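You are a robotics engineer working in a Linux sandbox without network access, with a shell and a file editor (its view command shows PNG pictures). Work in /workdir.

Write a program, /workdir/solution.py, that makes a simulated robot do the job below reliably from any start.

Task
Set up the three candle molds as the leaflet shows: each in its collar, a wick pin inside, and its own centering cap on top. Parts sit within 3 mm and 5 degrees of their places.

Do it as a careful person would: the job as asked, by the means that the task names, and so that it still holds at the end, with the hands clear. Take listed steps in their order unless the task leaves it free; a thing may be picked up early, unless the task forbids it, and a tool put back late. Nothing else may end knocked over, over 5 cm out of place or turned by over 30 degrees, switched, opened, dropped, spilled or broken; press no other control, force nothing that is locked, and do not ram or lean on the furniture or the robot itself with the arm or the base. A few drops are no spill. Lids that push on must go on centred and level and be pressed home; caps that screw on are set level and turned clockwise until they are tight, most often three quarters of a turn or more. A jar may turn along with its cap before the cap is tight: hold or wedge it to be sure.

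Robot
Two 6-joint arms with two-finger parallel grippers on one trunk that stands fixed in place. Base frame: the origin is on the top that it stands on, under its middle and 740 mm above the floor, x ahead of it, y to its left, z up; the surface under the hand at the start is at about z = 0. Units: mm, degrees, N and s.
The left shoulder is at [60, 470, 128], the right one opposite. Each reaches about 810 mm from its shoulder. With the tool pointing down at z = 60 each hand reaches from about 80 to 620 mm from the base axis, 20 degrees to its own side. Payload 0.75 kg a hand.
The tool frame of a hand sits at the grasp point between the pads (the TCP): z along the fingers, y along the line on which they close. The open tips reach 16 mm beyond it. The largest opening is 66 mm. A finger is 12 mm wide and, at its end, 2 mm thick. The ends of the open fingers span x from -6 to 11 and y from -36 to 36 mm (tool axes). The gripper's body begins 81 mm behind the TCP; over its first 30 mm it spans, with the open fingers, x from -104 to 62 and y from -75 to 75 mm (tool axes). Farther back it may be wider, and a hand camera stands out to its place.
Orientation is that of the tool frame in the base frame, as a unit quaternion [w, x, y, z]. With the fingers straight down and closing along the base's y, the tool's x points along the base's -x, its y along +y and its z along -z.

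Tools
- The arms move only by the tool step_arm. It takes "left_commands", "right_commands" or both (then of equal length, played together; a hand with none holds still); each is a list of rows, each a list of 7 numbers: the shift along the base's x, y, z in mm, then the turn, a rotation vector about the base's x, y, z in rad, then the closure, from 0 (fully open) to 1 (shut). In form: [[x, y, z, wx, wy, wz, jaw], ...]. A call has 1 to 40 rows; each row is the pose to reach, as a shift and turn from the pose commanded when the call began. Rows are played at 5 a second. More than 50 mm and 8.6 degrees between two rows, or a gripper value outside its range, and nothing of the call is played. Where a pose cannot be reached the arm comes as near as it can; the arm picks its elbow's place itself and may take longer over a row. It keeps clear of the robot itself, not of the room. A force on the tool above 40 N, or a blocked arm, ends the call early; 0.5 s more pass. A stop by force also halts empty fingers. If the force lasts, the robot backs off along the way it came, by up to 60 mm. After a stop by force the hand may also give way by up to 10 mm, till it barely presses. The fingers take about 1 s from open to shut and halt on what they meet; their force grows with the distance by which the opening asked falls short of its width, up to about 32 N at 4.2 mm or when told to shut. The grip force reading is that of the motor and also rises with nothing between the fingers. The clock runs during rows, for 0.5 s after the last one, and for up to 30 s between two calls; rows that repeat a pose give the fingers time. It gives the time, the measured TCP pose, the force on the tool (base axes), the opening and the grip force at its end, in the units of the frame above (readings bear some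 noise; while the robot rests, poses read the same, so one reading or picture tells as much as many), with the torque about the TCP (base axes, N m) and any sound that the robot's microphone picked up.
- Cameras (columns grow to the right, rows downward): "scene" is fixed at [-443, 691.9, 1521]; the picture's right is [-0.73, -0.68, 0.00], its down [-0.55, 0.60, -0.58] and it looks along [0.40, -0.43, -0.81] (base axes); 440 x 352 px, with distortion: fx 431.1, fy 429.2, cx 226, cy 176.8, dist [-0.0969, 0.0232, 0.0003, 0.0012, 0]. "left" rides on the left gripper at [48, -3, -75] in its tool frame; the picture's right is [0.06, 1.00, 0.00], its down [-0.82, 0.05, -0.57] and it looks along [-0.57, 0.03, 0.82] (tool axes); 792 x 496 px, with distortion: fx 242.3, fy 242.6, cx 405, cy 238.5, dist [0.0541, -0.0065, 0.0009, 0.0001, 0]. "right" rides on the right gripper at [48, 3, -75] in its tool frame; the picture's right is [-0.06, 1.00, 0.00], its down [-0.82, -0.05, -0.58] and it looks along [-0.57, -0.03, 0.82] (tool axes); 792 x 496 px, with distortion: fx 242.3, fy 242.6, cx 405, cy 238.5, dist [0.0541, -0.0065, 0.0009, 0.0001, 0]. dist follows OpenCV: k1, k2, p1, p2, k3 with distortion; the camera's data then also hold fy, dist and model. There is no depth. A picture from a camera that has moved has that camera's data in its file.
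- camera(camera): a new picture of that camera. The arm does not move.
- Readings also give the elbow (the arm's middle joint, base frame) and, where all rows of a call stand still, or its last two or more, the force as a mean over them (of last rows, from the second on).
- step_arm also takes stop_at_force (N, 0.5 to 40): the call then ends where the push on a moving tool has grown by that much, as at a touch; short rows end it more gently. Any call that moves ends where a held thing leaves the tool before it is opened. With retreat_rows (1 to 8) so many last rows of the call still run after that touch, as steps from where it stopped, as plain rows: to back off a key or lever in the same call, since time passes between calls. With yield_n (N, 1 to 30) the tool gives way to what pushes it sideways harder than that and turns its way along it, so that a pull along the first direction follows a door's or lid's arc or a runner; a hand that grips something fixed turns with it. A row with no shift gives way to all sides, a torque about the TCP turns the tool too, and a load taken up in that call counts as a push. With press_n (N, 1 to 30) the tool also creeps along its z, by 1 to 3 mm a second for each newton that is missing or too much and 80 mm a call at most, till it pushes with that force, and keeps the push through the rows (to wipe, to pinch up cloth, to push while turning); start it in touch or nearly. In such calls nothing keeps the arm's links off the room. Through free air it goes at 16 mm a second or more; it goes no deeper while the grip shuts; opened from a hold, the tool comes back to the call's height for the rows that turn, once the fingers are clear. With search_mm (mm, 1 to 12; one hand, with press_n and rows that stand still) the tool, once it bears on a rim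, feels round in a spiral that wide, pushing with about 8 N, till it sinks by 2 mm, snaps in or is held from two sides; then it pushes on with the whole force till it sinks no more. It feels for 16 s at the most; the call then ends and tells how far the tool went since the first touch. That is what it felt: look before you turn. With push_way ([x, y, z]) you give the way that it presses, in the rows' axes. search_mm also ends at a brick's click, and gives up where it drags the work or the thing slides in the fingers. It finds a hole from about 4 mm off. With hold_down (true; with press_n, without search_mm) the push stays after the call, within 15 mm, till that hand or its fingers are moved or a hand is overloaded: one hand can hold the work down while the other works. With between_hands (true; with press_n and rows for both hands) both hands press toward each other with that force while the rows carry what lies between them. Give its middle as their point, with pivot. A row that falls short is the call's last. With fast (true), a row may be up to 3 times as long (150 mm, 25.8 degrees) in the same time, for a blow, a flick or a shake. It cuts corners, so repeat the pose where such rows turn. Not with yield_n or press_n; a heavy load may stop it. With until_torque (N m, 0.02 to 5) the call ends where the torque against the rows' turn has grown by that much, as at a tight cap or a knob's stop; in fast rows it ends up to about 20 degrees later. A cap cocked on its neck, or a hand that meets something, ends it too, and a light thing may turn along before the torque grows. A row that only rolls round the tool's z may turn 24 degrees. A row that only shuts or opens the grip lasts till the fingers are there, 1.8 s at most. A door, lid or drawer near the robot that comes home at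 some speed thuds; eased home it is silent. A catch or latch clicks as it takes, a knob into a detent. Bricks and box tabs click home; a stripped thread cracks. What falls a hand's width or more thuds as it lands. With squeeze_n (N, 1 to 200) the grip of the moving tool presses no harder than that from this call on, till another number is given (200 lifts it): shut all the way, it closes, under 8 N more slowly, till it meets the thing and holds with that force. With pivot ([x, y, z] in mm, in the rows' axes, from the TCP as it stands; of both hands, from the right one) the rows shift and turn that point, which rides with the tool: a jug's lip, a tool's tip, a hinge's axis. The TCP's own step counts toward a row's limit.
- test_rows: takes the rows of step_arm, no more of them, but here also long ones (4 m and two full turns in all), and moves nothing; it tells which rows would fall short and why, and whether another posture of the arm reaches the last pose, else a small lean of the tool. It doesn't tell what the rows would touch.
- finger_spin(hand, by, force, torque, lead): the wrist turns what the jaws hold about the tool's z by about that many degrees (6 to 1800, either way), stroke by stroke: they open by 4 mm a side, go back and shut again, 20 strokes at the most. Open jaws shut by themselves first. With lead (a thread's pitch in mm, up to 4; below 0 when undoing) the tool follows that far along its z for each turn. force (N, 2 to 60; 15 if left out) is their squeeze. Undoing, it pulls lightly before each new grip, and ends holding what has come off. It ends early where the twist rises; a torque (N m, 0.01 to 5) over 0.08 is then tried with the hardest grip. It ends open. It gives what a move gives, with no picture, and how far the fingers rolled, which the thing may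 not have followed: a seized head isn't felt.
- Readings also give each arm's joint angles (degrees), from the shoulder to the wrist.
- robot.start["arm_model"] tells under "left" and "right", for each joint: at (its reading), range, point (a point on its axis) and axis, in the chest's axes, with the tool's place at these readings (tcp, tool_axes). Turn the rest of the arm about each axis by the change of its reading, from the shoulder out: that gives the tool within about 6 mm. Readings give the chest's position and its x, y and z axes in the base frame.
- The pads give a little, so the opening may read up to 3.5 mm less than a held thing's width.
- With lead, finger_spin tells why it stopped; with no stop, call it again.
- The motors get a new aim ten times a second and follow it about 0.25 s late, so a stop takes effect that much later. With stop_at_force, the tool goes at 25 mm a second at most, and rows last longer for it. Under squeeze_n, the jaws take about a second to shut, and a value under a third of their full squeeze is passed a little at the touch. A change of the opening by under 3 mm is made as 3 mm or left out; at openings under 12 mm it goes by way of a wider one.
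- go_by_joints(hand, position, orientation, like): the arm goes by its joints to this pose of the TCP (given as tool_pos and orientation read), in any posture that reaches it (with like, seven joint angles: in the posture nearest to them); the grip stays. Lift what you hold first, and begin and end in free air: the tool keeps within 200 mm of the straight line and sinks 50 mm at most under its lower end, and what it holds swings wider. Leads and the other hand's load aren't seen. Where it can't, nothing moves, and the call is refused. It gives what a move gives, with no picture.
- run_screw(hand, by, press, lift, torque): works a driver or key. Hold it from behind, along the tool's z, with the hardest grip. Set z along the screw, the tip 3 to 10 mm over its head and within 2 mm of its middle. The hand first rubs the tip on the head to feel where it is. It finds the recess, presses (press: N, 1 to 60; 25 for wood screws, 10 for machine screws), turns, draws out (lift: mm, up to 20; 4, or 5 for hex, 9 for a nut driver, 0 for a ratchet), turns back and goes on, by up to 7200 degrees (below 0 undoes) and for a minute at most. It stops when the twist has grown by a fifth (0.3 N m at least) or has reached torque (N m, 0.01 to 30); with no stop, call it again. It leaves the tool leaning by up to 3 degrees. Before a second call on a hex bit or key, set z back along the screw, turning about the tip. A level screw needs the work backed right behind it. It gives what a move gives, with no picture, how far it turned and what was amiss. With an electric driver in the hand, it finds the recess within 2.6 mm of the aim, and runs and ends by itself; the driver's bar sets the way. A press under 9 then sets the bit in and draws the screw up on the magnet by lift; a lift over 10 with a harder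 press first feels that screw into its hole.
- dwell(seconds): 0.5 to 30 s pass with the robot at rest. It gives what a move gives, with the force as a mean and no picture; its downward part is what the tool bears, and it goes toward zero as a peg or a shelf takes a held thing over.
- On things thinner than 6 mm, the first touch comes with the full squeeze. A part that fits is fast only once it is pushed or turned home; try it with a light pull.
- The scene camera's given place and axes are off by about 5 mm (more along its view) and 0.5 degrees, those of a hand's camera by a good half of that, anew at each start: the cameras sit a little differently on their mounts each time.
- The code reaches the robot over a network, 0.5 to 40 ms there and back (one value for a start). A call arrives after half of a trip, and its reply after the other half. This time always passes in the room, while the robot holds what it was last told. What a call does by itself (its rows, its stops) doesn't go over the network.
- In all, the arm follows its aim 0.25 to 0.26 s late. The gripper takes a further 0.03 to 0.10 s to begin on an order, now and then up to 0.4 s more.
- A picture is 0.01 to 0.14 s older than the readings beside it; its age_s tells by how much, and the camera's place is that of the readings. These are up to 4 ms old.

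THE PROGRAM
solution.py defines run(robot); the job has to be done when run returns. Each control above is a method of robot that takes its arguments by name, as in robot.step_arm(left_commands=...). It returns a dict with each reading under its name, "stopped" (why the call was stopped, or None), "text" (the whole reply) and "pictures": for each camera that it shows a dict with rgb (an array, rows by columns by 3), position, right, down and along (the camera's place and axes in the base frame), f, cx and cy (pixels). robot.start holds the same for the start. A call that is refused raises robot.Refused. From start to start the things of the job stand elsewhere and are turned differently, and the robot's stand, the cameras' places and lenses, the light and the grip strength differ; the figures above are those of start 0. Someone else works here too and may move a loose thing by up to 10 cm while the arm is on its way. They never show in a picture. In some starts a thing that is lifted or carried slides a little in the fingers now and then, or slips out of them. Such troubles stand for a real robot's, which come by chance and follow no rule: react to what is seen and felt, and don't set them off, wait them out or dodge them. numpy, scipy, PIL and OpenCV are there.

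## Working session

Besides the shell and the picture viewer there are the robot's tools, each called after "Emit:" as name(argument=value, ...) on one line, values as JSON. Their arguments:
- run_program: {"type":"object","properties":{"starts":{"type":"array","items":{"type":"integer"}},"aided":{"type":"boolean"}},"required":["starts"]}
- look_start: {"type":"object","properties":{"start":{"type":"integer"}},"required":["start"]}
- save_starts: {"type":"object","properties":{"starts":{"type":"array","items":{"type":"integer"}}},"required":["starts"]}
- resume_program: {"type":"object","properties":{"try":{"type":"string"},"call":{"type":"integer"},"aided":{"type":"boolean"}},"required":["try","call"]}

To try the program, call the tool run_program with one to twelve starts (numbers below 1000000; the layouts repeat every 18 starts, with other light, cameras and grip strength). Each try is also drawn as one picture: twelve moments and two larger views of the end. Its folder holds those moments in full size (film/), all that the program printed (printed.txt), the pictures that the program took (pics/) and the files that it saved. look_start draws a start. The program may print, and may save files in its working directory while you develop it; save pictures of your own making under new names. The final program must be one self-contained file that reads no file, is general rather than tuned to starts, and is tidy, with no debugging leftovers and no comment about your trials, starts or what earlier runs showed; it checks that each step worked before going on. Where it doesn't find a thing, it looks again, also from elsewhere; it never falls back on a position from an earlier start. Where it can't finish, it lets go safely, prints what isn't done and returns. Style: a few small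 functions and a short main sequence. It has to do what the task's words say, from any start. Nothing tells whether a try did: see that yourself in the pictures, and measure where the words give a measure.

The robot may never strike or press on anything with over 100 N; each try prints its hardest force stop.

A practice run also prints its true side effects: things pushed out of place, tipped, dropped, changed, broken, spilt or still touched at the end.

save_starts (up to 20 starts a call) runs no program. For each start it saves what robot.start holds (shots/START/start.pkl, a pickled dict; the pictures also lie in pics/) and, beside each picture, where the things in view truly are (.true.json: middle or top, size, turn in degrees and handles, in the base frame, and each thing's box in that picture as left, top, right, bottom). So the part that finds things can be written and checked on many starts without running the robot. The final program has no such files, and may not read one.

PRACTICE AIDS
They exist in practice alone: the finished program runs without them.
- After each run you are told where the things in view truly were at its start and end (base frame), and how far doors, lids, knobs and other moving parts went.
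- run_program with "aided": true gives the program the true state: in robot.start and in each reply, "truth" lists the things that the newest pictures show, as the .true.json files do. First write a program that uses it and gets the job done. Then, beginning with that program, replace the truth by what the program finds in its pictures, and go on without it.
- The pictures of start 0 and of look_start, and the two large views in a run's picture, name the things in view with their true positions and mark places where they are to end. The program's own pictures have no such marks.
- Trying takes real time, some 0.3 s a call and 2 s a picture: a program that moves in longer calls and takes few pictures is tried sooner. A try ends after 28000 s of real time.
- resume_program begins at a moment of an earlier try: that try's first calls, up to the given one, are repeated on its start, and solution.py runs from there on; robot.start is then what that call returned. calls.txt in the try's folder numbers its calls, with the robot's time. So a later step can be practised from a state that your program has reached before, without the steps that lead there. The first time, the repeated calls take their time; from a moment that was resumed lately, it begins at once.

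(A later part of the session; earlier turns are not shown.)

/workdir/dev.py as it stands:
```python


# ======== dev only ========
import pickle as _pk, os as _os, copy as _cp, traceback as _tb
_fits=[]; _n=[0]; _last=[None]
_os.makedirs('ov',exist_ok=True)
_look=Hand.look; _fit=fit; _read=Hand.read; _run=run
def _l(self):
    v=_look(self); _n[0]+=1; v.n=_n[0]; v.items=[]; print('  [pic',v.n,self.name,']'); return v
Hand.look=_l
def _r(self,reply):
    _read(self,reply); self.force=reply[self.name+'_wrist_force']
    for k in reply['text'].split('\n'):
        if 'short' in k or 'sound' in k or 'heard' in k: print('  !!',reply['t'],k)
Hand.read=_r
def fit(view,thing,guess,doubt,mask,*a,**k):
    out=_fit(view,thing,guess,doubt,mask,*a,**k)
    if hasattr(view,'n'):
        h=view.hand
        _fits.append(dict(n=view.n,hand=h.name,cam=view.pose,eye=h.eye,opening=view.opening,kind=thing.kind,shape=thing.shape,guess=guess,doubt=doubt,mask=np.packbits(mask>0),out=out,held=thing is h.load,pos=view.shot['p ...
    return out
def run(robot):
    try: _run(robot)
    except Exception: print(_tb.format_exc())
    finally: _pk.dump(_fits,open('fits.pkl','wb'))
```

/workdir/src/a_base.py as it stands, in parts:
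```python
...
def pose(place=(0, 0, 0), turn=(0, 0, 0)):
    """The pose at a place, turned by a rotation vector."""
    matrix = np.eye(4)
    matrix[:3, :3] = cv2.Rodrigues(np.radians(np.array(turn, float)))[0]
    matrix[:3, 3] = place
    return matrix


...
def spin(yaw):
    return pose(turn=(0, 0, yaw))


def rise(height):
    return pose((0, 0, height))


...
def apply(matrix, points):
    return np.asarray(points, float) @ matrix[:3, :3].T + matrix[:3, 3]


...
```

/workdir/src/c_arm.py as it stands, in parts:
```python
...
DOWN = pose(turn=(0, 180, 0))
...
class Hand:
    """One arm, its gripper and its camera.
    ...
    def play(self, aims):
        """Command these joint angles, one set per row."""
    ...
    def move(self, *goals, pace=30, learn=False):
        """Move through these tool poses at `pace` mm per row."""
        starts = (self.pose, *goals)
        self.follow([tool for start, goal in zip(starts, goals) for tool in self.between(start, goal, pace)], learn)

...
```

Emit:
run_program(starts=[5], aided=true)

```text
start 5: the program ran to its end; ended at 175 s after 146 calls; force stops 0; side effects: none; picture: runs/010_start5/film.png
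truly, at the start (base frame, mm): pouring plate middle [160.0, 70.0, 11.0], turned 84.0 degrees; round mold middle [305.0, -146.0, 33.0], turned -47.0 degrees; wick pin middle [322.0, 53.0, 51.0], turned 153.0 degrees; round centering cap middle [358.0, 442.0, 8.0], turned 146.0 degrees; square mold middle [200.0, -324.0, 33.0], turned 72.0 degrees; wick pin middle [410.0, 261.0, 51.0], turned -142.0 degrees; square centering cap middle [368.0, 151.0, 8.0], turned -9.0 degrees; hexagon mold middle [306.0, -341.0, 33.0], turned 13.0 degrees; wick pin middle [435.0, -35.0, 51.0], turned 41.0 degrees; hexagon centering cap middle [215.0, 384.0, 8.0], turned -171.0 degrees; leaflet middle [629.0, -34.0, 133.0], turned -85.0 degrees
truly, at the end (base frame, mm): pouring plate middle [160.0, 70.0, 11.0], turned 84.0 degrees; round mold middle [305.0, -146.0, 33.0], turned -47.0 degrees; wick pin middle [322.0, 53.0, 51.0], turned 153.0 degrees; round centering cap middle [358.0, 442.0, 8.0], turned 146.0 degrees; square mold middle [200.0, -324.0, 33.0], turned 72.0 degrees; wick pin middle [410.0, 261.0, 51.0], turned -142.0 degrees; square centering cap middle [368.0, 151.0, 8.0], turned -9.0 degrees; hexagon mold middle [306.0, -341.0, 33.0], turned 13.0 degrees; wick pin middle [435.0, -35.0, 51.0], turned 41.0 degrees; hexagon centering cap middle [215.0, 384.0, 8.0], turned -171.0 degrees
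ve   [ 2.41 -1.11 10.21] [ 0.81 -0.17 -0.29] aim-q [ 0.98  1.65  1.41 -1.29 -0.9   0.46] [ 1  1  1 -1  1 -1] 
  to 12    [-0.2   0.01 -6.1 ] [-0.65  0.01  0.6 ] aim-q [ 0.8  -0.53  0.94 -1.1  -1.09  0.63] [ 1 -1  1 -1 -1 -1] 
  to 3     [-1.  -0.   1.6] [ 0.24 -0.08  0.03] aim-q [ 0.46  1.34  0.9  -0.78 -1.1   0.8 ] [-1  1  1  1 -1  1] 
  trim     [ 0.  -0.2  1.6] [ 0.24 -0.08 -0.21] aim-q [ 0.63  1.36  0.92 -0.74 -1.29  0.78] [-1  1  1  1 -1  1] [1.0, 0.6, 0.2]
  to -1    [-0.59  1.29  0.1 ] [ 0.57  0.08 -0.38] aim-q [ 0.66 -0.79  0.62 -0.99 -0.75  0.67] [-1 -1  1  1 -1  1] 
  to -5    [ 0.5 -0.3  0.2] [-0.16  0.   -0.05] aim-q [ 0.69 -0.69  0.78 -1.25 -0.96  0.46] [-1 -1  1 -1 -1 -1] 
  to -9    [-0.8  -0.39 -0.3 ] [-0.32  0.33  0.27] aim-q [ 0.69 -0.45  1.   -0.96 -1.34  0.82] [-1 -1  1  1 -1 -1] 
  trim     [ 0.   0.1 -0.7] [-0.08  0.08  0.27] aim-q [ 0.67 -0.57  0.79 -1.23 -1.07  0.77] [-1 -1  1 -1 -1 -1] [0.9, 0.1]
  to -20   [-0.2  -1.59 -0.9 ] [-0.32  0.16  0.27] aim-q [ 0.72 -0.64  0.88 -1.28 -1.26  1.18] [-1 -1  1 -1 -1  1] 
  to -35   [ 0.7 -0.7 -0.2] [-0.16  0.   -0.21] aim-q [ 0.74 -0.58  0.91 -1.22 -1.39  1.07] [-1 -1  1 -1 -1  1] 
[0.17 0.96 0.37 0.13 0.44 0.31]
right (400, 200) 10 481.3752780624993
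  arrive   [-0.    0.6  -2.22] [-0.18 -0.01  0.12] aim-q [ 0.31 -0.41 -0.02 -1.06 -0.26  1.03] [-1 -1 -1 -1  1  1] 
  to 12    [ 1.29  1.06 -2.67] [-0.09 -0.22 -0.22] aim-q [ 0.14 -0.32  0.51 -0.53 -0.58  0.63] [-1 -1  1  1 -1  1] 
  to 3     [ 0.37  0.52 -1.02] [ 0.15  0.22 -0.32] aim-q [ 0.25 -0.28  0.6  -0.74 -0.55  0.21] [-1 -1  1  1 -1 -1] 
  trim     [ 0.33 -0.26 -3.77] [-0.05  0.39  0.04] aim-q [ 0.34 -0.12  0.33 -1.   -0.3   0.34] [-1 -1  1 -1  1 -1] [0.6, 1.7, 1.0, 1.3, 1.2, 2.0, 0.8, 1.4]
  to -1    [-0.72 -0.32 -1.46] [-0.16  0.23  0.39] aim-q [ 0.68  1.62  0.52 -1.09 -0.61  0.51] [ 1  1  1 -1 -1 -1] 
  to -5    [-0.54 -0.25  1.38] [-0.27 -0.04 -0.11] aim-q [ 0.49  1.62  0.79 -0.8  -1.03  0.71] [ 1  1  1 -1 -1  1] 
  to -9    [0.46 1.01 0.49] [ 0.19 -0.37 -0.09] aim-q [ 0.11  1.52  0.58 -0.47 -0.6   0.06] [-1  1  1  1 -1 -1] 
  trim     [-0.77 -0.98  0.54] [0.4  0.04 0.2 ] aim-q [ 0.54  1.25  0.28 -1.23 -0.59  0.87] [-1  1  1 -1  1 -1] [1.1, 0.9, 1.4, 0.8, 1.6, 1.8, 1.3, 1.6]
  to -20   [ 1.17 -1.2   0.69] [ 0.2  -0.37 -0.2 ] aim-q [ 0.65 -0.75  0.19 -1.14 -0.38  1.09] [ 1 -1  1 -1 -1  1] 
  to -35   [-0.18  0.37  0.98] [-0.16  0.01 -0.24] aim-q [ 0.49 -0.68  0.5  -0.76 -0.72  0.66] [ 1 -1  1  1 -1  1] 
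[0.19 1.15 0.38 0.19 0.3  0.12]
```

```bash
cd /workdir; head -62 runs/010*/printed.txt
```

```text
left (240, 35) 0 543.5096472232098
  arrive   [-0.81 -1.86 -7.4 ] [0.44 0.26 0.06] aim-q [-0.67 -0.34 -0.11  1.16 -0.32  0.  ] [-1 -1 -1  1  1  1] 
  to 12    [-0.1  0.1 -1.7] [ 0.41  0.   -0.35] aim-q [-0.23  1.93  1.04  1.01 -1.08 -0.27] [ 1  1  1  1 -1  1] 
  to 3     [-0.02  0.08 -0.4 ] [ 0.06  0.1  -0.19] aim-q [-0.27  2.01  1.09  0.83 -1.15 -0.23] [ 1  1  1 -1 -1  1] 
  trim     [-0.02  0.08 -0.4 ] [ 0.06  0.1  -0.19] aim-q [-0.27  2.01  1.09  0.83 -1.15 -0.23] [ 1  1  1 -1 -1  1] [0.1]
  to -1    [0.89 0.37 0.3 ] [-0.35 -0.32 -0.19] aim-q [-0.25  1.52  0.38  0.87 -0.48 -0.23] [ 1  1  1  1 -1  1] 
  to -5    [-1.13  0.15  2.5 ] [-0.29  0.19 -0.19] aim-q [-0.27 -0.65  0.36  0.95 -0.59 -0.22] [ 1 -1  1 -1 -1  1] 
  to -9    [1.39 0.14 0.3 ] [ 0.03 -0.16 -0.19] aim-q [-0.3  -0.59  0.52  0.99 -0.65 -0.27] [ 1 -1  1  1 -1  1] 
  trim     [-0.29  0.03 -4.1 ] [ 0.35  0.32 -0.19] aim-q [-0.29 -0.23  0.25  1.28 -0.26 -0.25] [ 1 -1  1  1  1  1] [1.4, 0.8, 1.0, 0.8, 0.6, 0.7, 0.6, 0.5]
  to -20   [ 1.9  0.7 -0.8] [ 0.41  0.   -0.19] aim-q [-0.39  1.94  1.03  1.12 -1.11 -0.35] [ 1  1  1  1 -1  1] 
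  to -35   [-2.43 -0.25  0.1 ] [-0.29  0.19 -0.19] aim-q [-0.54  1.59  0.5   0.94 -0.73 -0.61] [-1  1  1 -1 -1 -1] 
[0.14 1.09 0.3  0.1  0.26 0.17]
left (300, -60) 20 580.5719715841244
  arrive   [-0.94 -0.26 -5.47] [ 0.35 -0.1  -0.19] aim-q [-0.36 -0.78 -1.47  0.93  0.68 -0.54] [-1 -1 -1  1  1 -1] 
  to 12    [ 1.35 -1.3   0.39] [-0.2  -0.1   0.11] aim-q [-0.14  1.71 -0.32  0.69  0.13 -0.5 ] [ 1  1  1 -1 -1 -1] 
  to 3     [ 0.85 -0.04  0.72] [-0.04 -0.04  0.01] aim-q [-0.16  1.8  -0.05  0.68  0.01 -0.58] [ 1  1  1 -1 -1 -1] 
  trim     [-0.23 -0.12  0.79] [-0.29  0.3   0.05] aim-q [-0.24  1.54 -0.46  1.23  0.13 -0.51] [ 1  1  1  1 -1 -1] [0.9, 2.9, 2.2, 3.4, 0.7, 1.0, 1.0, 0.4]
  to -1    [ 1.23  1.23 -0.42] [ 0.07 -0.33  0.17] aim-q [-0.35  1.48 -0.74  0.84  0.54 -0.39] [-1  1  1  1 -1 -1] 
  to -5    [-0.22  0.62  3.47] [-0.08 -0.15  0.02] aim-q [-0.31  1.35 -0.52  0.52  0.22 -0.43] [-1  1  1 -1 -1 -1] 
  to -9    [-0.52 -0.63 -0.37] [-0.06 -0.04  0.12] aim-q [-0.26  1.44 -0.55  0.43  0.31 -0.15] [-1  1  1 -1 -1 -1] 
  trim     [0.28 0.33 1.85] [-0.06 -0.42  0.01] aim-q [-0.22  1.09 -0.81  0.85  0.28 -0.38] [-1  1  1  1 -1 -1] [0.8, 3.7, 2.7, 0.7, 2.2, 1.5, 1.7, 1.4]
  to -20   [-0.5  -0.44  0.11] [ 0.08 -0.11 -0.11] aim-q [-0.03  1.57 -0.38  0.53  0.17 -0.4 ] [ 1  1  1 -1 -1 -1] 
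  to -35   [-0.45 -0.92  0.14] [-0.09 -0.04 -0.36] aim-q [-0.02  1.57 -0.39  0.63  0.33 -0.73] [ 1  1  1 -1 -1 -1] 
[0.16 1.17 0.54 0.16 0.12 0.41]
left (160, 150) 0 431.5388008333641
  arrive   [ 0.8  -0.59 11.11] [-0.73  0.25  0.08] aim-q [-0.81  1.16  1.27  1.31 -0.87 -0.28] [-1  1  1  1  1  1] 
  to 12    [-0.99  0.89 -4.79] [0.65 0.32 0.  ] aim-q [-0.79 -0.7   0.89  1.42 -0.98 -1.09] [-1 -1  1  1 -1 -1] 
  to 3     [-0.4   1.59  0.6 ] [0.57 0.08 0.  ] aim-q [-0.75  1.34  1.21  1.33 -1.68 -1.04] [-1  1  1  1 -1 -1] 
  trim     [0.1 0.1 1.4] [ 0.08 -0.08  0.  ] aim-q [-0.75  1.17  1.17  1.32 -1.65 -1.04] [-1  1  1  1 -1 -1] [1.6, 0.1]
  to -1    [-0.8 -0.4  1. ] [-0.08 -0.08  0.  ] aim-q [-0.62  1.15  1.3   0.93 -1.73 -0.91] [-1  1  1 -1 -1 -1] 
  to -5    [-1.4  -1.29  0.6 ] [-0.48  0.33  0.41] aim-q [-0.56  1.14  1.21  1.39 -1.45 -0.83] [ 1  1  1 -1 -1 -1] 
  to -9    [ 1.5  0.7 -0.7] [ 0.08 -0.24  0.32] aim-q [-0.56 -0.72  1.06  1.33 -1.32 -0.82] [ 1 -1  1  1 -1 -1] 
  trim     [ 1.4  0.5 -4.1] [ 0.24 -0.08  0.41] aim-q [-0.62 -0.42  0.74  1.14 -1.22 -0.63] [ 1 -1  1  1 -1 -1] [1.7, 0.5, 0.6, 0.5, 0.6, 0.7, 2.2, 1.1]
  to -20   [-2.39  0.6  -0.9 ] [0.16 0.49 0.16] aim-q [-0.76 -0.67  0.94  1.17 -1.36 -0.81] [-1 -1  1 -1 -1 -1] 
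  to -35   [-0.6  0.3  0.1] [ 0.16 -0.16  0.  ] aim-q [-0.54 -0.67  0.96  1.16 -1.48 -0.63] [-1 -1  1  1 -1 -1] 
[0.1  1.   0.39 0.1  0.25 0.12]
left (400, 200) 10 483.64242580591275
  arrive   [ 0.53 -1.84 -3.38] [ 0.   -0.56 -0.69] aim-q [-0.24 -0.79 -0.71  0.85  0.25 -0.92] [ 1 -1 -1  1  1 -1] 
  to 12    [ 0.36 -0.67 -0.38] [-0.22 -0.05 -0.02] aim-q [-0.29 -0.82 -0.07  0.79  0.03 -0.97] [ 1 -1  1 -1 -1 -1] 
  to 3     [0.64 1.11 0.51] [ 0.07 -0.08  0.59] aim-q [-0.29 -0.85 -0.01  0.79 -0.07 -0.41] [ 1 -1  1  1 -1 -1] 
  trim     [-1.69  1.18 -1.83] [ 0.35  0.57 -0.2 ] aim-q [-0.3  -0.62 -0.05  1.04 -0.19 -0.41] [ 1 -1  1  1  1  1] [1.3, 0.4, 0.4, 1.7, 0.8, 0.8, 0.6, 2.0]
  to -1    [2.1  0.22 1.06] [ 0.08 -0.33  0.13] aim-q [-0.27 -0.67  0.28  0.75 -0.44 -0.5 ] [ 1 -1  1  1 -1 -1] 
  to -5    [ 0.84  1.   -1.09] [ 0.22 -0.11  0.15] aim-q [-0.25 -0.63  0.18  0.28 -0.33 -0.39] [ 1 -1  1 -1 -1 -1] 
  to -9    [-1.03 -0.15  1.55] [-0.08  0.28  0.23] aim-q [-0.27 -0.65  0.51  0.51 -0.84 -0.36] [ 1 -1  1 -1 -1 -1] 
  trim     [-0.06 -0.4  -2.01] [-0.1   0.05  0.12] aim-q [-0.25 -0.58 -0.12  0.87 -0.35 -0.38] [ 1 -1  1  1 -1 -1] [1.0, 0.7, 0.6, 1.9, 0.8, 0.7, 0.7, 1.6]
  to -20   [-0.28  1.86 -0.42] [ 0.35 -0.01  0.16] aim-q [-0.22 -0.9   0.37  0.56 -0.51 -0.28] [ 1 -1  1  1 -1 -1] 
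  to -35   [-1.56 -0.23 -1.35] [-0.15  0.28 -0.25] aim-q [-0.35 -0.97  0.05  0.72 -0.35 -0.63] [ 1 -1  1 -1 -1 -1] 
[0.09 1.09 0.38 0.1  0.21 0.12]
right (240, 35) 0 543.5049793497167
  arrive   [-0.24  0.46 -4.8 ] [-0.45 -0.38  0.01] aim-q [ 0.51 -0.49 -0.32 -0.84 -0.04 -0.01] [ 1 -1 -1 -1  1 -1] 
  to 12    [-0.97  0.47 -3.49] [-0.43  0.55  0.16] aim-q [ 0.24  2.04  0.9  -0.77 -0.85  0.18] [-1  1  1  1 -1 -1] 
  to 3     [-0.21 -0.01 -1.2 ] [-0.01  0.26  0.16] aim-q [ 0.28  2.12  0.8  -1.21 -0.77  0.24] [-1  1  1 -1 -1 -1] 
  trim     [-0.21 -0.01 -1.2 ] [-0.01  0.26  0.16] aim-q [ 0.28  2.12  0.8  -1.21 -0.77  0.24] [-1  1  1 -1 -1 -1] [0.2]
  to -1    [ 2.48 -0.91  0.  ] [-0.09 -0.31  0.01] aim-q [ 0.31  2.11  0.77 -0.89 -0.72  0.15] [-1  1  1 -1 -1 -1] 
  to -5    [0.59 0.41 0.5 ] [0.26 0.01 0.16] aim-q [ 0.62  2.    0.7  -0.79 -0.53  0.25] [ 1  1  1  1 -1 -1] 
  to -9    [-0.11 -0.19  2.1 ] [0.26 0.01 0.26] aim-q [ 0.68  1.79  0.65 -1.1  -0.53  0.3 ] [ 1  1  1 -1 -1 -1] 
  trim     [-0.11 -0.19  2.1 ] [0.26 0.01 0.26] aim-q [ 0.68  1.79  0.65 -1.1  -0.53  0.3 ] [ 1  1  1 -1 -1 -1] [0.2]
  to -20   [-0.58 -0.53 -1.  ] [ 0.06 -0.1   0.36] aim-q [ 0.59 -0.74  0.07 -1.01 -0.11  0.77] [ 1 -1  1 -1 -1  1] 
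  to -35   [-1.24 -0.4   0.5 ] [-0.41  0.03 -0.09] aim-q [ 0.48 -0.52  0.5  -0.68 -0.72  0.48] [ 1 -1  1  1 -1  1] 
[0.18 1.26 0.44 0.17 0.43 0.15]
right (300, -60) 20 575.478933417601
  arrive   [-1.84  0.08 -2.62] [-0.48  0.24  0.19] aim-q [ 0.09 -0.06  0.1  -0.72 -0.41  0.23] [-1 -1 -1  1  1 -1] 
```

```bash
cd /workdir; cat > tmp/exp4.py <<'E'
def run(robot):
    np.set_printoptions(suppress=True, precision=2, linewidth=200)
    h=Hand(robot,'left')
    Hand(robot,'right').move(pose((350,-470,250))@DOWN)
    goal=pose((260,60,200))@spin(-55)@DOWN
    h.move(rise(20)@goal); h.move(goal,pace=6)
    a0=h.aim.copy(); q0=h.joints.copy(); p0=h.pose[:3,3]
    def rep(tag): print(tag,h.aim-a0,h.joints-q0,h.pose[:3,3]-p0)
    for i in range(5): h.play([a0]*2); rep('still')
    for i in range(2): h.play([a0]*20); rep('still long')
    for j,s in((4,.08),(3,.08),(0,.08)):
        a=h.aim.copy()
        for d in [1]*8+[-1]*12+[1]*6:
            a=a+np.eye(6)[j]*d*s; h.play([a]); rep(f'j{j}')
E
cat src/a_base.py src/b_vision.py src/c_arm.py src/d_plan.py tmp/exp4.py dev.py > solution.py
```

```text
(no output)
```

Emit:
run_program(starts=[5], aided=true)

```text
start 5: the program ran to its end; ended at 79 s after 88 calls; force stops 0; side effects: none; picture: runs/011_start5/film.png
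truly, at the start (base frame, mm): pouring plate middle [160.0, 70.0, 11.0], turned 84.0 degrees; round mold middle [305.0, -146.0, 33.0], turned -47.0 degrees; wick pin middle [322.0, 53.0, 51.0], turned 153.0 degrees; round centering cap middle [358.0, 442.0, 8.0], turned 146.0 degrees; square mold middle [200.0, -324.0, 33.0], turned 72.0 degrees; wick pin middle [410.0, 261.0, 51.0], turned -142.0 degrees; square centering cap middle [368.0, 151.0, 8.0], turned -9.0 degrees; hexagon mold middle [306.0, -341.0, 33.0], turned 13.0 degrees; wick pin middle [435.0, -35.0, 51.0], turned 41.0 degrees; hexagon centering cap middle [215.0, 384.0, 8.0], turned -171.0 degrees; leaflet middle [629.0, -34.0, 133.0], turned -85.0 degrees
truly, at the end (base frame, mm): pouring plate middle [160.0, 70.0, 11.0], turned 84.0 degrees; round mold middle [305.0, -146.0, 33.0], turned -47.0 degrees; wick pin middle [322.0, 53.0, 51.0], turned 153.0 degrees; round centering cap middle [358.0, 442.0, 8.0], turned 146.0 degrees; square mold middle [200.0, -324.0, 33.0], turned 72.0 degrees; wick pin middle [410.0, 261.0, 51.0], turned -142.0 degrees; square centering cap middle [368.0, 151.0, 8.0], turned -9.0 degrees; hexagon mold middle [306.0, -341.0, 33.0], turned 13.0 degrees; wick pin middle [435.0, -35.0, 51.0], turned 41.0 degrees; hexagon centering cap middle [215.0, 384.0, 8.0], turned -171.0 degrees; leaflet middle [629.0, -34.0, 133.0], turned -85.0 degrees
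0.   0.08 0.16 0.  ] [-0.    0.69  0.67  0.04 -0.23 -0.  ] [-0.9  2.1  2. ]
j3 [0.   0.   0.   0.16 0.16 0.  ] [-0.    0.69  0.67  0.04 -0.23 -0.  ] [-0.9  2.1  2. ]
j0 [0.08 0.   0.   0.16 0.16 0.  ] [ 0.04  0.68  0.63  0.04 -0.2   0.04] [-0.6  2.2  2.1]
j0 [0.16 0.   0.   0.16 0.16 0.  ] [ 0.17  0.71  0.58  0.04 -0.12  0.17] [0.3 2.8 2.6]
j0 [0.24 0.   0.   0.16 0.16 0.  ] [ 0.19  0.82  0.73  0.02 -0.32  0.2 ] [0.4 2.8 2.7]
j0 [0.32 0.   0.   0.16 0.16 0.  ] [ 0.33  0.85  0.8   0.02 -0.35  0.33] [1.3 3.4 2.6]
j0 [0.4  0.   0.   0.16 0.16 0.  ] [ 0.34  0.84  0.76  0.02 -0.33  0.19] [1.4 3.4 2.7]
j0 [0.48 0.   0.   0.16 0.16 0.  ] [ 0.41  0.78  0.67  0.02 -0.3   0.15] [2.  3.4 2.7]
j0 [0.56 0.   0.   0.16 0.16 0.  ] [ 0.54  0.79  0.69  0.02 -0.3   0.13] [2.9 3.9 2.7]
j0 [0.64 0.   0.   0.16 0.16 0.  ] [ 0.61  0.8   0.7   0.02 -0.31  0.1 ] [3.4 4.2 2.7]
j0 [0.56 0.   0.   0.16 0.16 0.  ] [ 0.62  0.82  0.71  0.02 -0.3   0.11] [3.4 4.3 2.8]
j0 [0.48 0.   0.   0.16 0.16 0.  ] [ 0.62  0.82  0.69  0.02 -0.28  0.11] [3.4 4.3 2.9]
j0 [0.4  0.   0.   0.16 0.16 0.  ] [ 0.61  0.8   0.64  0.02 -0.25  0.1 ] [3.4 4.2 3. ]
j0 [0.32 0.   0.   0.16 0.16 0.  ] [ 0.6   0.81  0.64  0.02 -0.24  0.09] [3.3 4.2 3.1]
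j0 [0.24 0.   0.   0.16 0.16 0.  ] [ 0.44  0.75  0.55  0.02 -0.21  0.03] [2.3 3.4 3.1]
j0 [0.16 0.   0.   0.16 0.16 0.  ] [ 0.43  0.76  0.54  0.02 -0.19  0.17] [2.2 3.4 3.2]
j0 [0.08 0.   0.   0.16 0.16 0.  ] [ 0.24  0.8   0.6   0.02 -0.21  0.09] [0.8 2.9 3.2]
j0 [0.   0.   0.   0.16 0.16 0.  ] [ 0.23  0.81  0.62  0.02 -0.22  0.08] [0.7 2.9 3.2]
j0 [-0.08  0.    0.    0.16  0.16  0.  ] [ 0.09  0.86  0.71  0.02 -0.26  0.19] [-0.4  2.6  3.1]
j0 [-0.16  0.    0.    0.16  0.16  0.  ] [ 0.09  0.86  0.71  0.02 -0.26  0.19] [-0.4  2.6  3.1]
j0 [-0.24  0.    0.    0.16  0.16  0.  ] [-0.11  0.79  0.62  0.02 -0.25 -0.01] [-1.7  1.6  3. ]
j0 [-0.32  0.    0.    0.16  0.16  0.  ] [-0.12  0.8   0.63  0.02 -0.25 -0.02] [-1.8  1.6  3. ]
j0 [-0.24  0.    0.    0.16  0.16  0.  ] [-0.12  0.8   0.63  0.02 -0.25 -0.02] [-1.8  1.6  3. ]
j0 [-0.16  0.    0.    0.16  0.16  0.  ] [-0.12  0.8   0.63  0.02 -0.25 -0.02] [-1.8  1.6  3. ]
j0 [-0.08  0.    0.    0.16  0.16  0.  ] [-0.12  0.8   0.63  0.02 -0.25 -0.02] [-1.8  1.6  3. ]
j0 [0.   0.   0.   0.16 0.16 0.  ] [ 0.04  0.83  0.68  0.02 -0.27  0.04] [-0.7  2.3  3. ]
j0 [0.08 0.   0.   0.16 0.16 0.  ] [ 0.04  0.83  0.68  0.02 -0.27  0.04] [-0.7  2.3  3. ]
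j0 [0.16 0.   0.   0.16 0.16 0.  ] [ 0.11  0.91  0.79  0.09 -0.38  0.12] [0.  2.7 3.1]
```

```bash
cd /workdir; head -72 runs/011*/printed.txt
```

```text
still [0. 0. 0. 0. 0. 0.] [ 0.01  0.02  0.05  0.   -0.03  0.01] [ 0.   0.1 -0.1]
still [0. 0. 0. 0. 0. 0.] [-0.    0.05  0.12  0.   -0.07  0.  ] [-0.1  0.2 -0.2]
still [0. 0. 0. 0. 0. 0.] [ 0.01  0.07  0.15  0.   -0.08  0.01] [-0.1  0.3 -0.2]
still [0. 0. 0. 0. 0. 0.] [-0.    0.1   0.19  0.   -0.09  0.  ] [-0.2  0.4 -0.2]
still [0. 0. 0. 0. 0. 0.] [ 0.01  0.12  0.22  0.   -0.1   0.01] [-0.2  0.5 -0.2]
still long [0. 0. 0. 0. 0. 0.] [-0.01  0.13  0.3   0.   -0.17 -0.  ] [-0.3  0.5 -0.5]
still long [0. 0. 0. 0. 0. 0.] [-0.01  0.23  0.43  0.   -0.2  -0.  ] [-0.5  0.9 -0.4]
j4 [0.   0.   0.   0.   0.08 0.  ] [-0.01  0.23  0.43  0.   -0.2  -0.  ] [-0.5  0.9 -0.4]
j4 [0.   0.   0.   0.   0.16 0.  ] [-0.    0.25  0.46  0.   -0.21  0.  ] [-0.5  1.  -0.4]
j4 [0.   0.   0.   0.   0.24 0.  ] [-0.01  0.26  0.47 -0.   -0.21 -0.01] [-0.6  1.  -0.4]
j4 [0.   0.   0.   0.   0.32 0.  ] [-0.04  0.3   0.63  0.09 -0.26 -0.03] [-0.7  1.4 -0.9]
j4 [0.  0.  0.  0.  0.4 0. ] [-0.    0.32  0.8   0.03 -0.32  0.01] [-0.8  1.8 -1.6]
j4 [0.   0.   0.   0.   0.48 0.  ] [-0.01  0.35  0.84  0.03 -0.33  0.  ] [-0.9  1.9 -1.6]
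j4 [0.   0.   0.   0.   0.56 0.  ] [ 0.    0.47  0.99  0.07 -0.04  0.01] [-1.4  3.5 -1.4]
j4 [0.   0.   0.   0.   0.64 0.  ] [0.   0.47 0.95 0.07 0.   0.01] [-1.4  3.5 -1.2]
j4 [0.   0.   0.   0.   0.56 0.  ] [0.   0.47 0.91 0.07 0.04 0.01] [-1.4  3.5 -1. ]
j4 [0.   0.   0.   0.   0.48 0.  ] [-0.01  0.43  0.85  0.07  0.06 -0.  ] [-1.4  3.3 -1. ]
j4 [0.  0.  0.  0.  0.4 0. ] [-0.01  0.43  0.81  0.07  0.1  -0.  ] [-1.4  3.3 -0.8]
j4 [0.   0.   0.   0.   0.32 0.  ] [-0.08  0.5   0.87  0.3  -0.01 -0.07] [-1.2  3.3 -0.6]
j4 [0.   0.   0.   0.   0.24 0.  ] [-0.08  0.5   0.85  0.3   0.01 -0.07] [-1.2  3.3 -0.5]
j4 [0.   0.   0.   0.   0.16 0.  ] [-0.06  0.53  0.88  0.05 -0.04  0.05] [-1.8  3.  -0.4]
j4 [0.   0.   0.   0.   0.08 0.  ] [-0.06  0.51  0.83  0.05 -0.01  0.04] [-1.8  2.9 -0.3]
j4 [0. 0. 0. 0. 0. 0.] [-0.04  0.44  0.69  0.23 -0.36 -0.03] [-0.3  1.6 -0.1]
j4 [ 0.    0.    0.    0.   -0.08  0.  ] [-0.1   0.46  0.71  0.23 -0.37  0.02] [-0.7  1.5 -0.1]
j4 [ 0.    0.    0.    0.   -0.16  0.  ] [-0.09  0.56  0.85  0.2  -0.57  0.02] [-0.7  1.4 -0. ]
j4 [ 0.    0.    0.    0.   -0.24  0.  ] [-0.11  0.46  0.7   0.14 -0.42  0.  ] [-1.   1.1 -0. ]
j4 [ 0.    0.    0.    0.   -0.32  0.  ] [-0.07  0.51  0.76  0.04 -0.5   0.04] [-1.   1.1  0.1]
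j4 [ 0.    0.    0.    0.   -0.24  0.  ] [-0.05  0.6   0.88  0.02 -0.69  0.06] [-0.9  1.   0.2]
j4 [ 0.    0.    0.    0.   -0.16  0.  ] [-0.05  0.6   0.86  0.02 -0.67  0.06] [-0.9  1.   0.3]
j4 [ 0.    0.    0.    0.   -0.08  0.  ] [-0.05  0.6   0.84  0.02 -0.65  0.06] [-0.9  1.   0.4]
j4 [0. 0. 0. 0. 0. 0.] [-0.04  0.49  0.66  0.02 -0.57  0.07] [-0.6  0.6  0.5]
j4 [0.   0.   0.   0.   0.08 0.  ] [-0.04  0.49  0.66  0.02 -0.57  0.07] [-0.6  0.6  0.5]
j4 [0.   0.   0.   0.   0.16 0.  ] [-0.04  0.51  0.69  0.02 -0.58  0.07] [-0.6  0.7  0.5]
j3 [0.   0.   0.   0.08 0.16 0.  ] [-0.04  0.56  0.78  0.02 -0.63  0.07] [-0.7  0.9  0.4]
j3 [0.   0.   0.   0.16 0.16 0.  ] [-0.03  0.58  0.81  0.02 -0.64  0.08] [-0.7  1.   0.4]
j3 [0.   0.   0.   0.24 0.16 0.  ] [ 0.    0.65  0.9   0.02 -0.66  0.01] [-0.6  1.4  0.5]
j3 [0.   0.   0.   0.32 0.16 0.  ] [-0.01  0.64  0.82  0.02 -0.59 -0.01] [-0.7  1.3  0.8]
j3 [0.   0.   0.   0.4  0.16 0.  ] [-0.07  0.63  0.81  0.46 -0.41 -0.05] [0.  2.3 0.8]
j3 [0.   0.   0.   0.48 0.16 0.  ] [-0.07  0.63  0.77  0.46 -0.37 -0.05] [0.  2.3 1. ]
j3 [0.   0.   0.   0.56 0.16 0.  ] [-0.04  0.61  0.7   0.39 -0.23 -0.03] [-0.1  2.5  1.2]
j3 [0.   0.   0.   0.64 0.16 0.  ] [-0.03  0.69  0.72  0.46 -0.27 -0.01] [0.2 2.7 1.7]
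j3 [0.   0.   0.   0.56 0.16 0.  ] [-0.03  0.67  0.65  0.46 -0.22 -0.02] [0.2 2.6 1.9]
j3 [0.   0.   0.   0.48 0.16 0.  ] [-0.02  0.66  0.59  0.46 -0.17 -0.01] [0.3 2.6 2.1]
j3 [0.   0.   0.   0.4  0.16 0.  ] [-0.04  0.68  0.62  0.46 -0.18 -0.03] [0.1 2.6 2.1]
j3 [0.   0.   0.   0.32 0.16 0.  ] [-0.04  0.68  0.6   0.46 -0.16 -0.03] [0.1 2.6 2.2]
j3 [0.   0.   0.   0.24 0.16 0.  ] [-0.04  0.68  0.58  0.46 -0.14 -0.03] [0.1 2.6 2.3]
j3 [0.   0.   0.   0.16 0.16 0.  ] [-0.04  0.68  0.58  0.46 -0.14 -0.03] [0.1 2.6 2.3]
j3 [0.   0.   0.   0.08 0.16 0.  ] [-0.02  0.57  0.44  0.14 -0.06 -0.02] [-0.6  1.9  2.2]
j3 [ 0.    0.    0.   -0.    0.16  0.  ] [-0.02  0.57  0.46  0.14 -0.08 -0.02] [-0.6  1.9  2.1]
j3 [ 0.    0.    0.   -0.08  0.16  0.  ] [-0.02  0.57  0.46  0.14 -0.08 -0.02] [-0.6  1.9  2.1]
j3 [ 0.    0.    0.   -0.16  0.16  0.  ] [-0.03  0.6   0.51  0.14 -0.09 -0.02] [-0.7  2.   2.1]
j3 [ 0.    0.    0.   -0.24  0.16  0.  ] [-0.03  0.6   0.51  0.14 -0.09 -0.02] [-0.7  2.   2.1]
j3 [ 0.    0.    0.   -0.32  0.16  0.  ] [-0.04  0.61  0.54  0.14 -0.12 -0.03] [-0.8  2.   2. ]
j3 [ 0.    0.    0.   -0.24  0.16  0.  ] [-0.03  0.63  0.57  0.14 -0.13 -0.03] [-0.8  2.1  2. ]
j3 [ 0.    0.    0.   -0.16  0.16  0.  ] [-0.04  0.64  0.59  0.14 -0.13  0.06] [-0.9  2.1  2. ]
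j3 [ 0.    0.    0.   -0.08  0.16  0.  ] [-0.04  0.64  0.59  0.13 -0.13 -0.04] [-0.9  2.1  2. ]
j3 [ 0.    0.    0.   -0.    0.16  0.  ] [-0.04  0.64  0.59  0.13 -0.13 -0.04] [-0.9  2.1  2. ]
j3 [0.   0.   0.   0.08 0.16 0.  ] [-0.    0.69  0.67  0.04 -0.23 -0.  ] [-0.9  2.1  2. ]
j3 [0.   0.   0.   0.16 0.16 0.  ] [-0.    0.69  0.67  0.04 -0.23 -0.  ] [-0.9  2.1  2. ]
j0 [0.08 0.   0.   0.16 0.16 0.  ] [ 0.04  0.68  0.63  0.04 -0.2   0.04] [-0.6  2.2  2.1]
j0 [0.16 0.   0.   0.16 0.16 0.  ] [ 0.17  0.71  0.58  0.04 -0.12  0.17] [0.3 2.8 2.6]
j0 [0.24 0.   0.   0.16 0.16 0.  ] [ 0.19  0.82  0.73  0.02 -0.32  0.2 ] [0.4 2.8 2.7]
j0 [0.32 0.   0.   0.16 0.16 0.  ] [ 0.33  0.85  0.8   0.02 -0.35  0.33] [1.3 3.4 2.6]
j0 [0.4  0.   0.   0.16 0.16 0.  ] [ 0.34  0.84  0.76  0.02 -0.33  0.19] [1.4 3.4 2.7]
j0 [0.48 0.   0.   0.16 0.16 0.  ] [ 0.41  0.78  0.67  0.02 -0.3   0.15] [2.  3.4 2.7]
j0 [0.56 0.   0.   0.16 0.16 0.  ] [ 0.54  0.79  0.69  0.02 -0.3   0.13] [2.9 3.9 2.7]
j0 [0.64 0.   0.   0.16 0.16 0.  ] [ 0.61  0.8   0.7   0.02 -0.31  0.1 ] [3.4 4.2 2.7]
j0 [0.56 0.   0.   0.16 0.16 0.  ] [ 0.62  0.82  0.71  0.02 -0.3   0.11] [3.4 4.3 2.8]
j0 [0.48 0.   0.   0.16 0.16 0.  ] [ 0.62  0.82  0.69  0.02 -0.28  0.11] [3.4 4.3 2.9]
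j0 [0.4  0.   0.   0.16 0.16 0.  ] [ 0.61  0.8   0.64  0.02 -0.25  0.1 ] [3.4 4.2 3. ]
j0 [0.32 0.   0.   0.16 0.16 0.  ] [ 0.6   0.81  0.64  0.02 -0.24  0.09] [3.3 4.2 3.1]
j0 [0.24 0.   0.   0.16 0.16 0.  ] [ 0.44  0.75  0.55  0.02 -0.21  0.03] [2.3 3.4 3.1]
```

```bash
cd /workdir
cat > tmp/exp4.py <<'E'
def run(robot):
    np.set_printoptions(suppress=True, precision=2, linewidth=200)
    h=Hand(robot,'left')
    Hand(robot,'right').move(pose((350,-470,250))@DOWN)
    goal=pose((260,60,200))@spin(-55)@DOWN
    h.move(rise(20)@goal); h.move(goal,pace=6)
    pt=np.array([0,0,70.])
    a=h.aim-np.array([0,.9,.45,0,0,0]); h.play([a]*3)
    a0=a.copy(); q0=h.joints.copy(); p0=apply(spin(55)@h.pose,pt)
    def rep(tag): print(tag,(h.aim-a0)[1:5],(h.joints-q0)[:5],apply(spin(55)@h.pose,pt)-p0)
    for i in range(2): h.play([a]*10); rep('still')
    for name,pat in(('step',[-1,-1,0,0]),('decay',[1,1,-.75,-.75,.5,.5,-.3,-.3,.15,0]),('fast',[1,-1,1,-1,.6,-.6,.3,-.3,0]),('ramp',[-1.5,-1.5,-1,-.5,0])):
        for d in [0,0,0,.1,.2,.3,.2,.1,0]:
            a=a0+np.array([0,0,0,d,d,0]); h.play([a+np.array([0,0,0,1,1,0])*k for k in pat]); rep(name)
    for i in range(3):
        a=a0.copy(); h.play([a+(0,2,0,0,0,0)]*3+[a+(0,1.2,0,0,0,0)]+[a]*2); rep('up')
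        for d in(-1,-1.5,-2,-2.5): h.play([a+(0,d,0,0,0,0)]); rep('dip')
E
cat src/a_base.py src/b_vision.py src/c_arm.py src/d_plan.py tmp/exp4.py dev.py > solution.py
```

```text
(no output)
```

Emit:
run_program(starts=[5], aided=true)

```text
start 5: the program ran to its end; ended at 98 s after 57 calls; force stops 0; side effects: none; picture: runs/012_start5/film.png
truly, at the start (base frame, mm): pouring plate middle [160.0, 70.0, 11.0], turned 84.0 degrees; round mold middle [305.0, -146.0, 33.0], turned -47.0 degrees; wick pin middle [322.0, 53.0, 51.0], turned 153.0 degrees; round centering cap middle [358.0, 442.0, 8.0], turned 146.0 degrees; square mold middle [200.0, -324.0, 33.0], turned 72.0 degrees; wick pin middle [410.0, 261.0, 51.0], turned -142.0 degrees; square centering cap middle [368.0, 151.0, 8.0], turned -9.0 degrees; hexagon mold middle [306.0, -341.0, 33.0], turned 13.0 degrees; wick pin middle [435.0, -35.0, 51.0], turned 41.0 degrees; hexagon centering cap middle [215.0, 384.0, 8.0], turned -171.0 degrees; leaflet middle [629.0, -34.0, 133.0], turned -85.0 degrees
truly, at the end (base frame, mm): pouring plate middle [160.0, 70.0, 11.0], turned 84.0 degrees; round mold middle [305.0, -146.0, 33.0], turned -47.0 degrees; wick pin middle [322.0, 53.0, 51.0], turned 153.0 degrees; round centering cap middle [358.0, 442.0, 8.0], turned 146.0 degrees; square mold middle [200.0, -324.0, 33.0], turned 72.0 degrees; wick pin middle [410.0, 261.0, 51.0], turned -142.0 degrees; square centering cap middle [368.0, 151.0, 8.0], turned -9.0 degrees; hexagon mold middle [306.0, -341.0, 33.0], turned 13.0 degrees; wick pin middle [435.0, -35.0, 51.0], turned 41.0 degrees; hexagon centering cap middle [215.0, 384.0, 8.0], turned -171.0 degrees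; leaflet middle [629.0, -34.0, 133.0], turned -85.0 degrees
0.29]
decay [0. 0. 0. 0.] [-0.14  0.11  0.09  0.2  -0.26] [ 0.75 -0.31  0.39]
fast [0. 0. 0. 0.] [-0.11  0.14  0.14  0.13 -0.18] [ 0.18 -0.31  0.39]
fast [0. 0. 0. 0.] [-0.12  0.15  0.19  0.02 -0.45] [ 1.12 -1.1   0.2 ]
fast [0. 0. 0. 0.] [-0.13  0.1   0.03  0.13 -0.12] [ 0.35 -0.43  0.59]
fast [0.  0.  0.1 0.1] [-0.13  0.12  0.07  0.2  -0.23] [ 0.73 -0.18  0.59]
fast [0.  0.  0.2 0.2] [-0.07  0.06 -0.01  0.23 -0.05] [0.36 0.5  0.49]
fast [0.  0.  0.3 0.3] [-0.11  0.11  0.03  0.44  0.26] [-1.14  1.39  0.7 ]
fast [0.  0.  0.2 0.2] [-0.09  0.12  0.08  0.32 -0.01] [-0.18  0.83  0.49]
fast [0.  0.  0.1 0.1] [-0.09  0.11  0.08  0.16 -0.  ] [-0.36  0.12  0.4 ]
fast [0. 0. 0. 0.] [-0.13  0.18  0.18  0.14 -0.18] [-0.01 -0.42  0.49]
ramp [0. 0. 0. 0.] [-0.07  0.12  0.07 -0.28 -0.16] [ 0.1 -1.9  0.6]
ramp [0. 0. 0. 0.] [-0.1   0.13  0.06 -0.01 -0.51] [ 1.94 -1.11  0.7 ]
ramp [0. 0. 0. 0.] [-0.07  0.15  0.08 -0.05 -0.25] [ 0.66 -0.93  0.8 ]
ramp [0.  0.  0.1 0.1] [-0.1   0.13  0.05  0.11 -0.26] [ 0.95 -0.41  0.79]
ramp [0.  0.  0.2 0.2] [-0.09  0.09 -0.02  0.39 -0.03] [0.42 1.05 0.79]
ramp [0.  0.  0.3 0.3] [-0.04  0.16  0.09  0.27 -0.3 ] [1.12 0.8  0.79]
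ramp [0.  0.  0.2 0.2] [-0.08  0.15  0.07  0.09 -0.43] [ 1.64 -0.46  0.79]
ramp [0.  0.  0.1 0.1] [-0.08  0.17  0.12  0.18 -0.39] [ 1.31 -0.02  0.69]
ramp [0. 0. 0. 0.] [-0.12  0.13  0.01 -0.21 -0.18] [ 0.47 -2.    1.  ]
up [0. 0. 0. 0.] [-0.02  0.45  0.02  0.09 -0.07] [0.3  0.24 3.49]
dip [-1.  0.  0.  0.] [ 0.02 -0.09 -0.1   0.    0.01] [ 0.42  0.07 -0.2 ]
dip [-1.5  0.   0.   0. ] [-0.03 -0.58 -0.03  0.07 -0.07] [ 0.46  0.07 -4.49]
dip [-2.  0.  0.  0.] [-0.02 -1.13 -0.02  0.08 -0.05] [ 0.27  0.2  -8.88]
dip [-2.5  0.   0.   0. ] [ 0.01 -1.61  0.06 -0.   -0.12] [  0.03   0.05 -13.15]
up [0. 0. 0. 0.] [ 0.05  0.46  0.08 -0.01 -0.2 ] [0.62 0.3  3.2 ]
dip [-1.  0.  0.  0.] [-0.01 -0.08 -0.06  0.16 -0.04] [ 0.57  0.57 -0.3 ]
dip [-1.5  0.   0.   0. ] [-0.01 -0.61  0.02  0.17 -0.08] [ 0.38  0.7  -4.99]
dip [-2.  0.  0.  0.] [-0.04 -1.2   0.    0.17 -0.08] [ 0.32  0.49 -9.57]
dip [-2.5  0.   0.   0. ] [-0.02 -1.55  0.14  0.16 -0.15] [ -0.04   0.57 -13.06]
up [0. 0. 0. 0.] [ 0.01  0.51  0.18  0.13 -0.43] [1.28 0.51 3.09]
dip [-1.  0.  0.  0.] [-0.    0.12  0.03  0.11 -0.26] [1.11 0.33 0.79]
dip [-1.5  0.   0.   0. ] [-0.02 -0.23  0.18  0.09 -0.35] [ 0.8   0.13 -2.8 ]
dip [-2.  0.  0.  0.] [-0.05 -0.87  0.12  0.19 -0.28] [ 0.76  0.36 -7.59]
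dip [-2.5  0.   0.   0. ] [-0.05 -1.37  0.19  0.2  -0.29] [  0.35   0.52 -11.97]
```

```bash
cd /workdir; head -30 runs/012*/printed.txt
```

```text
still [0. 0. 0. 0.] [-0.01 -0.02 -0.09 -0.    0.07] [ 0.08 -0.06  0.3 ]
still [0. 0. 0. 0.] [-0.01 -0.02 -0.11 -0.    0.09] [ 0.08 -0.06  0.4 ]
step [0. 0. 0. 0.] [-0.05 -0.02 -0.08  0.15 -0.54] [ 2.94 -0.12  0.19]
step [0. 0. 0. 0.] [-0.09 -0.02 -0.08  0.11 -0.29] [ 1.67 -0.43  0.19]
step [0. 0. 0. 0.] [-0.07 -0.04 -0.1   0.18 -0.38] [ 2.25 -0.07  0.19]
step [0.  0.  0.1 0.1] [-0.09  0.05  0.05  0.18 -0.44] [ 1.83 -0.15  0.09]
step [0.  0.  0.2 0.2] [-0.05  0.08  0.06  0.16 -0.01] [-0.19  0.36  0.3 ]
step [0.  0.  0.3 0.3] [-0.07  0.07  0.08  0.27 -0.38] [1.53 0.51 0.09]
step [0.  0.  0.2 0.2] [-0.06  0.05  0.    0.18  0.18] [-0.82  0.49  0.4 ]
step [0.  0.  0.1 0.1] [-0.08  0.   -0.03 -0.03 -0.12] [ 0.61 -0.85  0.2 ]
step [0. 0. 0. 0.] [-0.07  0.01 -0.04  0.04 -0.2 ] [ 1.05 -0.51  0.3 ]
decay [0. 0. 0. 0.] [-0.11  0.04  0.    0.07 -0.06] [ 0.17 -0.57  0.3 ]
decay [0. 0. 0. 0.] [-0.1  -0.05 -0.12  0.16  0.04] [ 0.33 -0.12  0.2 ]
decay [0. 0. 0. 0.] [-0.11  0.04  0.06  0.07 -0.11] [ 0.17 -0.57 -0.  ]
decay [0.  0.  0.1 0.1] [-0.07  0.06  0.09 -0.   -0.03] [-0.34 -0.49 -0.  ]
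decay [0.  0.  0.2 0.2] [-0.09  0.08  0.16  0.3   0.28] [-1.92  1.02 -0.2 ]
decay [0.  0.  0.3 0.3] [-0.08  0.09  0.05  0.32 -0.02] [-0.04  0.85  0.39]
decay [0.  0.  0.2 0.2] [-0.11  0.15  0.17  0.34  0.09] [-1.08  0.9   0.3 ]
decay [0.  0.  0.1 0.1] [-0.13  0.18  0.22  0.36 -0.34] [0.69 0.57 0.29]
decay [0. 0. 0. 0.] [-0.14  0.11  0.09  0.2  -0.26] [ 0.75 -0.31  0.39]
fast [0. 0. 0. 0.] [-0.11  0.14  0.14  0.13 -0.18] [ 0.18 -0.31  0.39]
fast [0. 0. 0. 0.] [-0.12  0.15  0.19  0.02 -0.45] [ 1.12 -1.1   0.2 ]
fast [0. 0. 0. 0.] [-0.13  0.1   0.03  0.13 -0.12] [ 0.35 -0.43  0.59]
fast [0.  0.  0.1 0.1] [-0.13  0.12  0.07  0.2  -0.23] [ 0.73 -0.18  0.59]
fast [0.  0.  0.2 0.2] [-0.07  0.06 -0.01  0.23 -0.05] [0.36 0.5  0.49]
fast [0.  0.  0.3 0.3] [-0.11  0.11  0.03  0.44  0.26] [-1.14  1.39  0.7 ]
fast [0.  0.  0.2 0.2] [-0.09  0.12  0.08  0.32 -0.01] [-0.18  0.83  0.49]
fast [0.  0.  0.1 0.1] [-0.09  0.11  0.08  0.16 -0.  ] [-0.36  0.12  0.4 ]
fast [0. 0. 0. 0.] [-0.13  0.18  0.18  0.14 -0.18] [-0.01 -0.42  0.49]
ramp [0. 0. 0. 0.] [-0.07  0.12  0.07 -0.28 -0.16] [ 0.1 -1.9  0.6]
```

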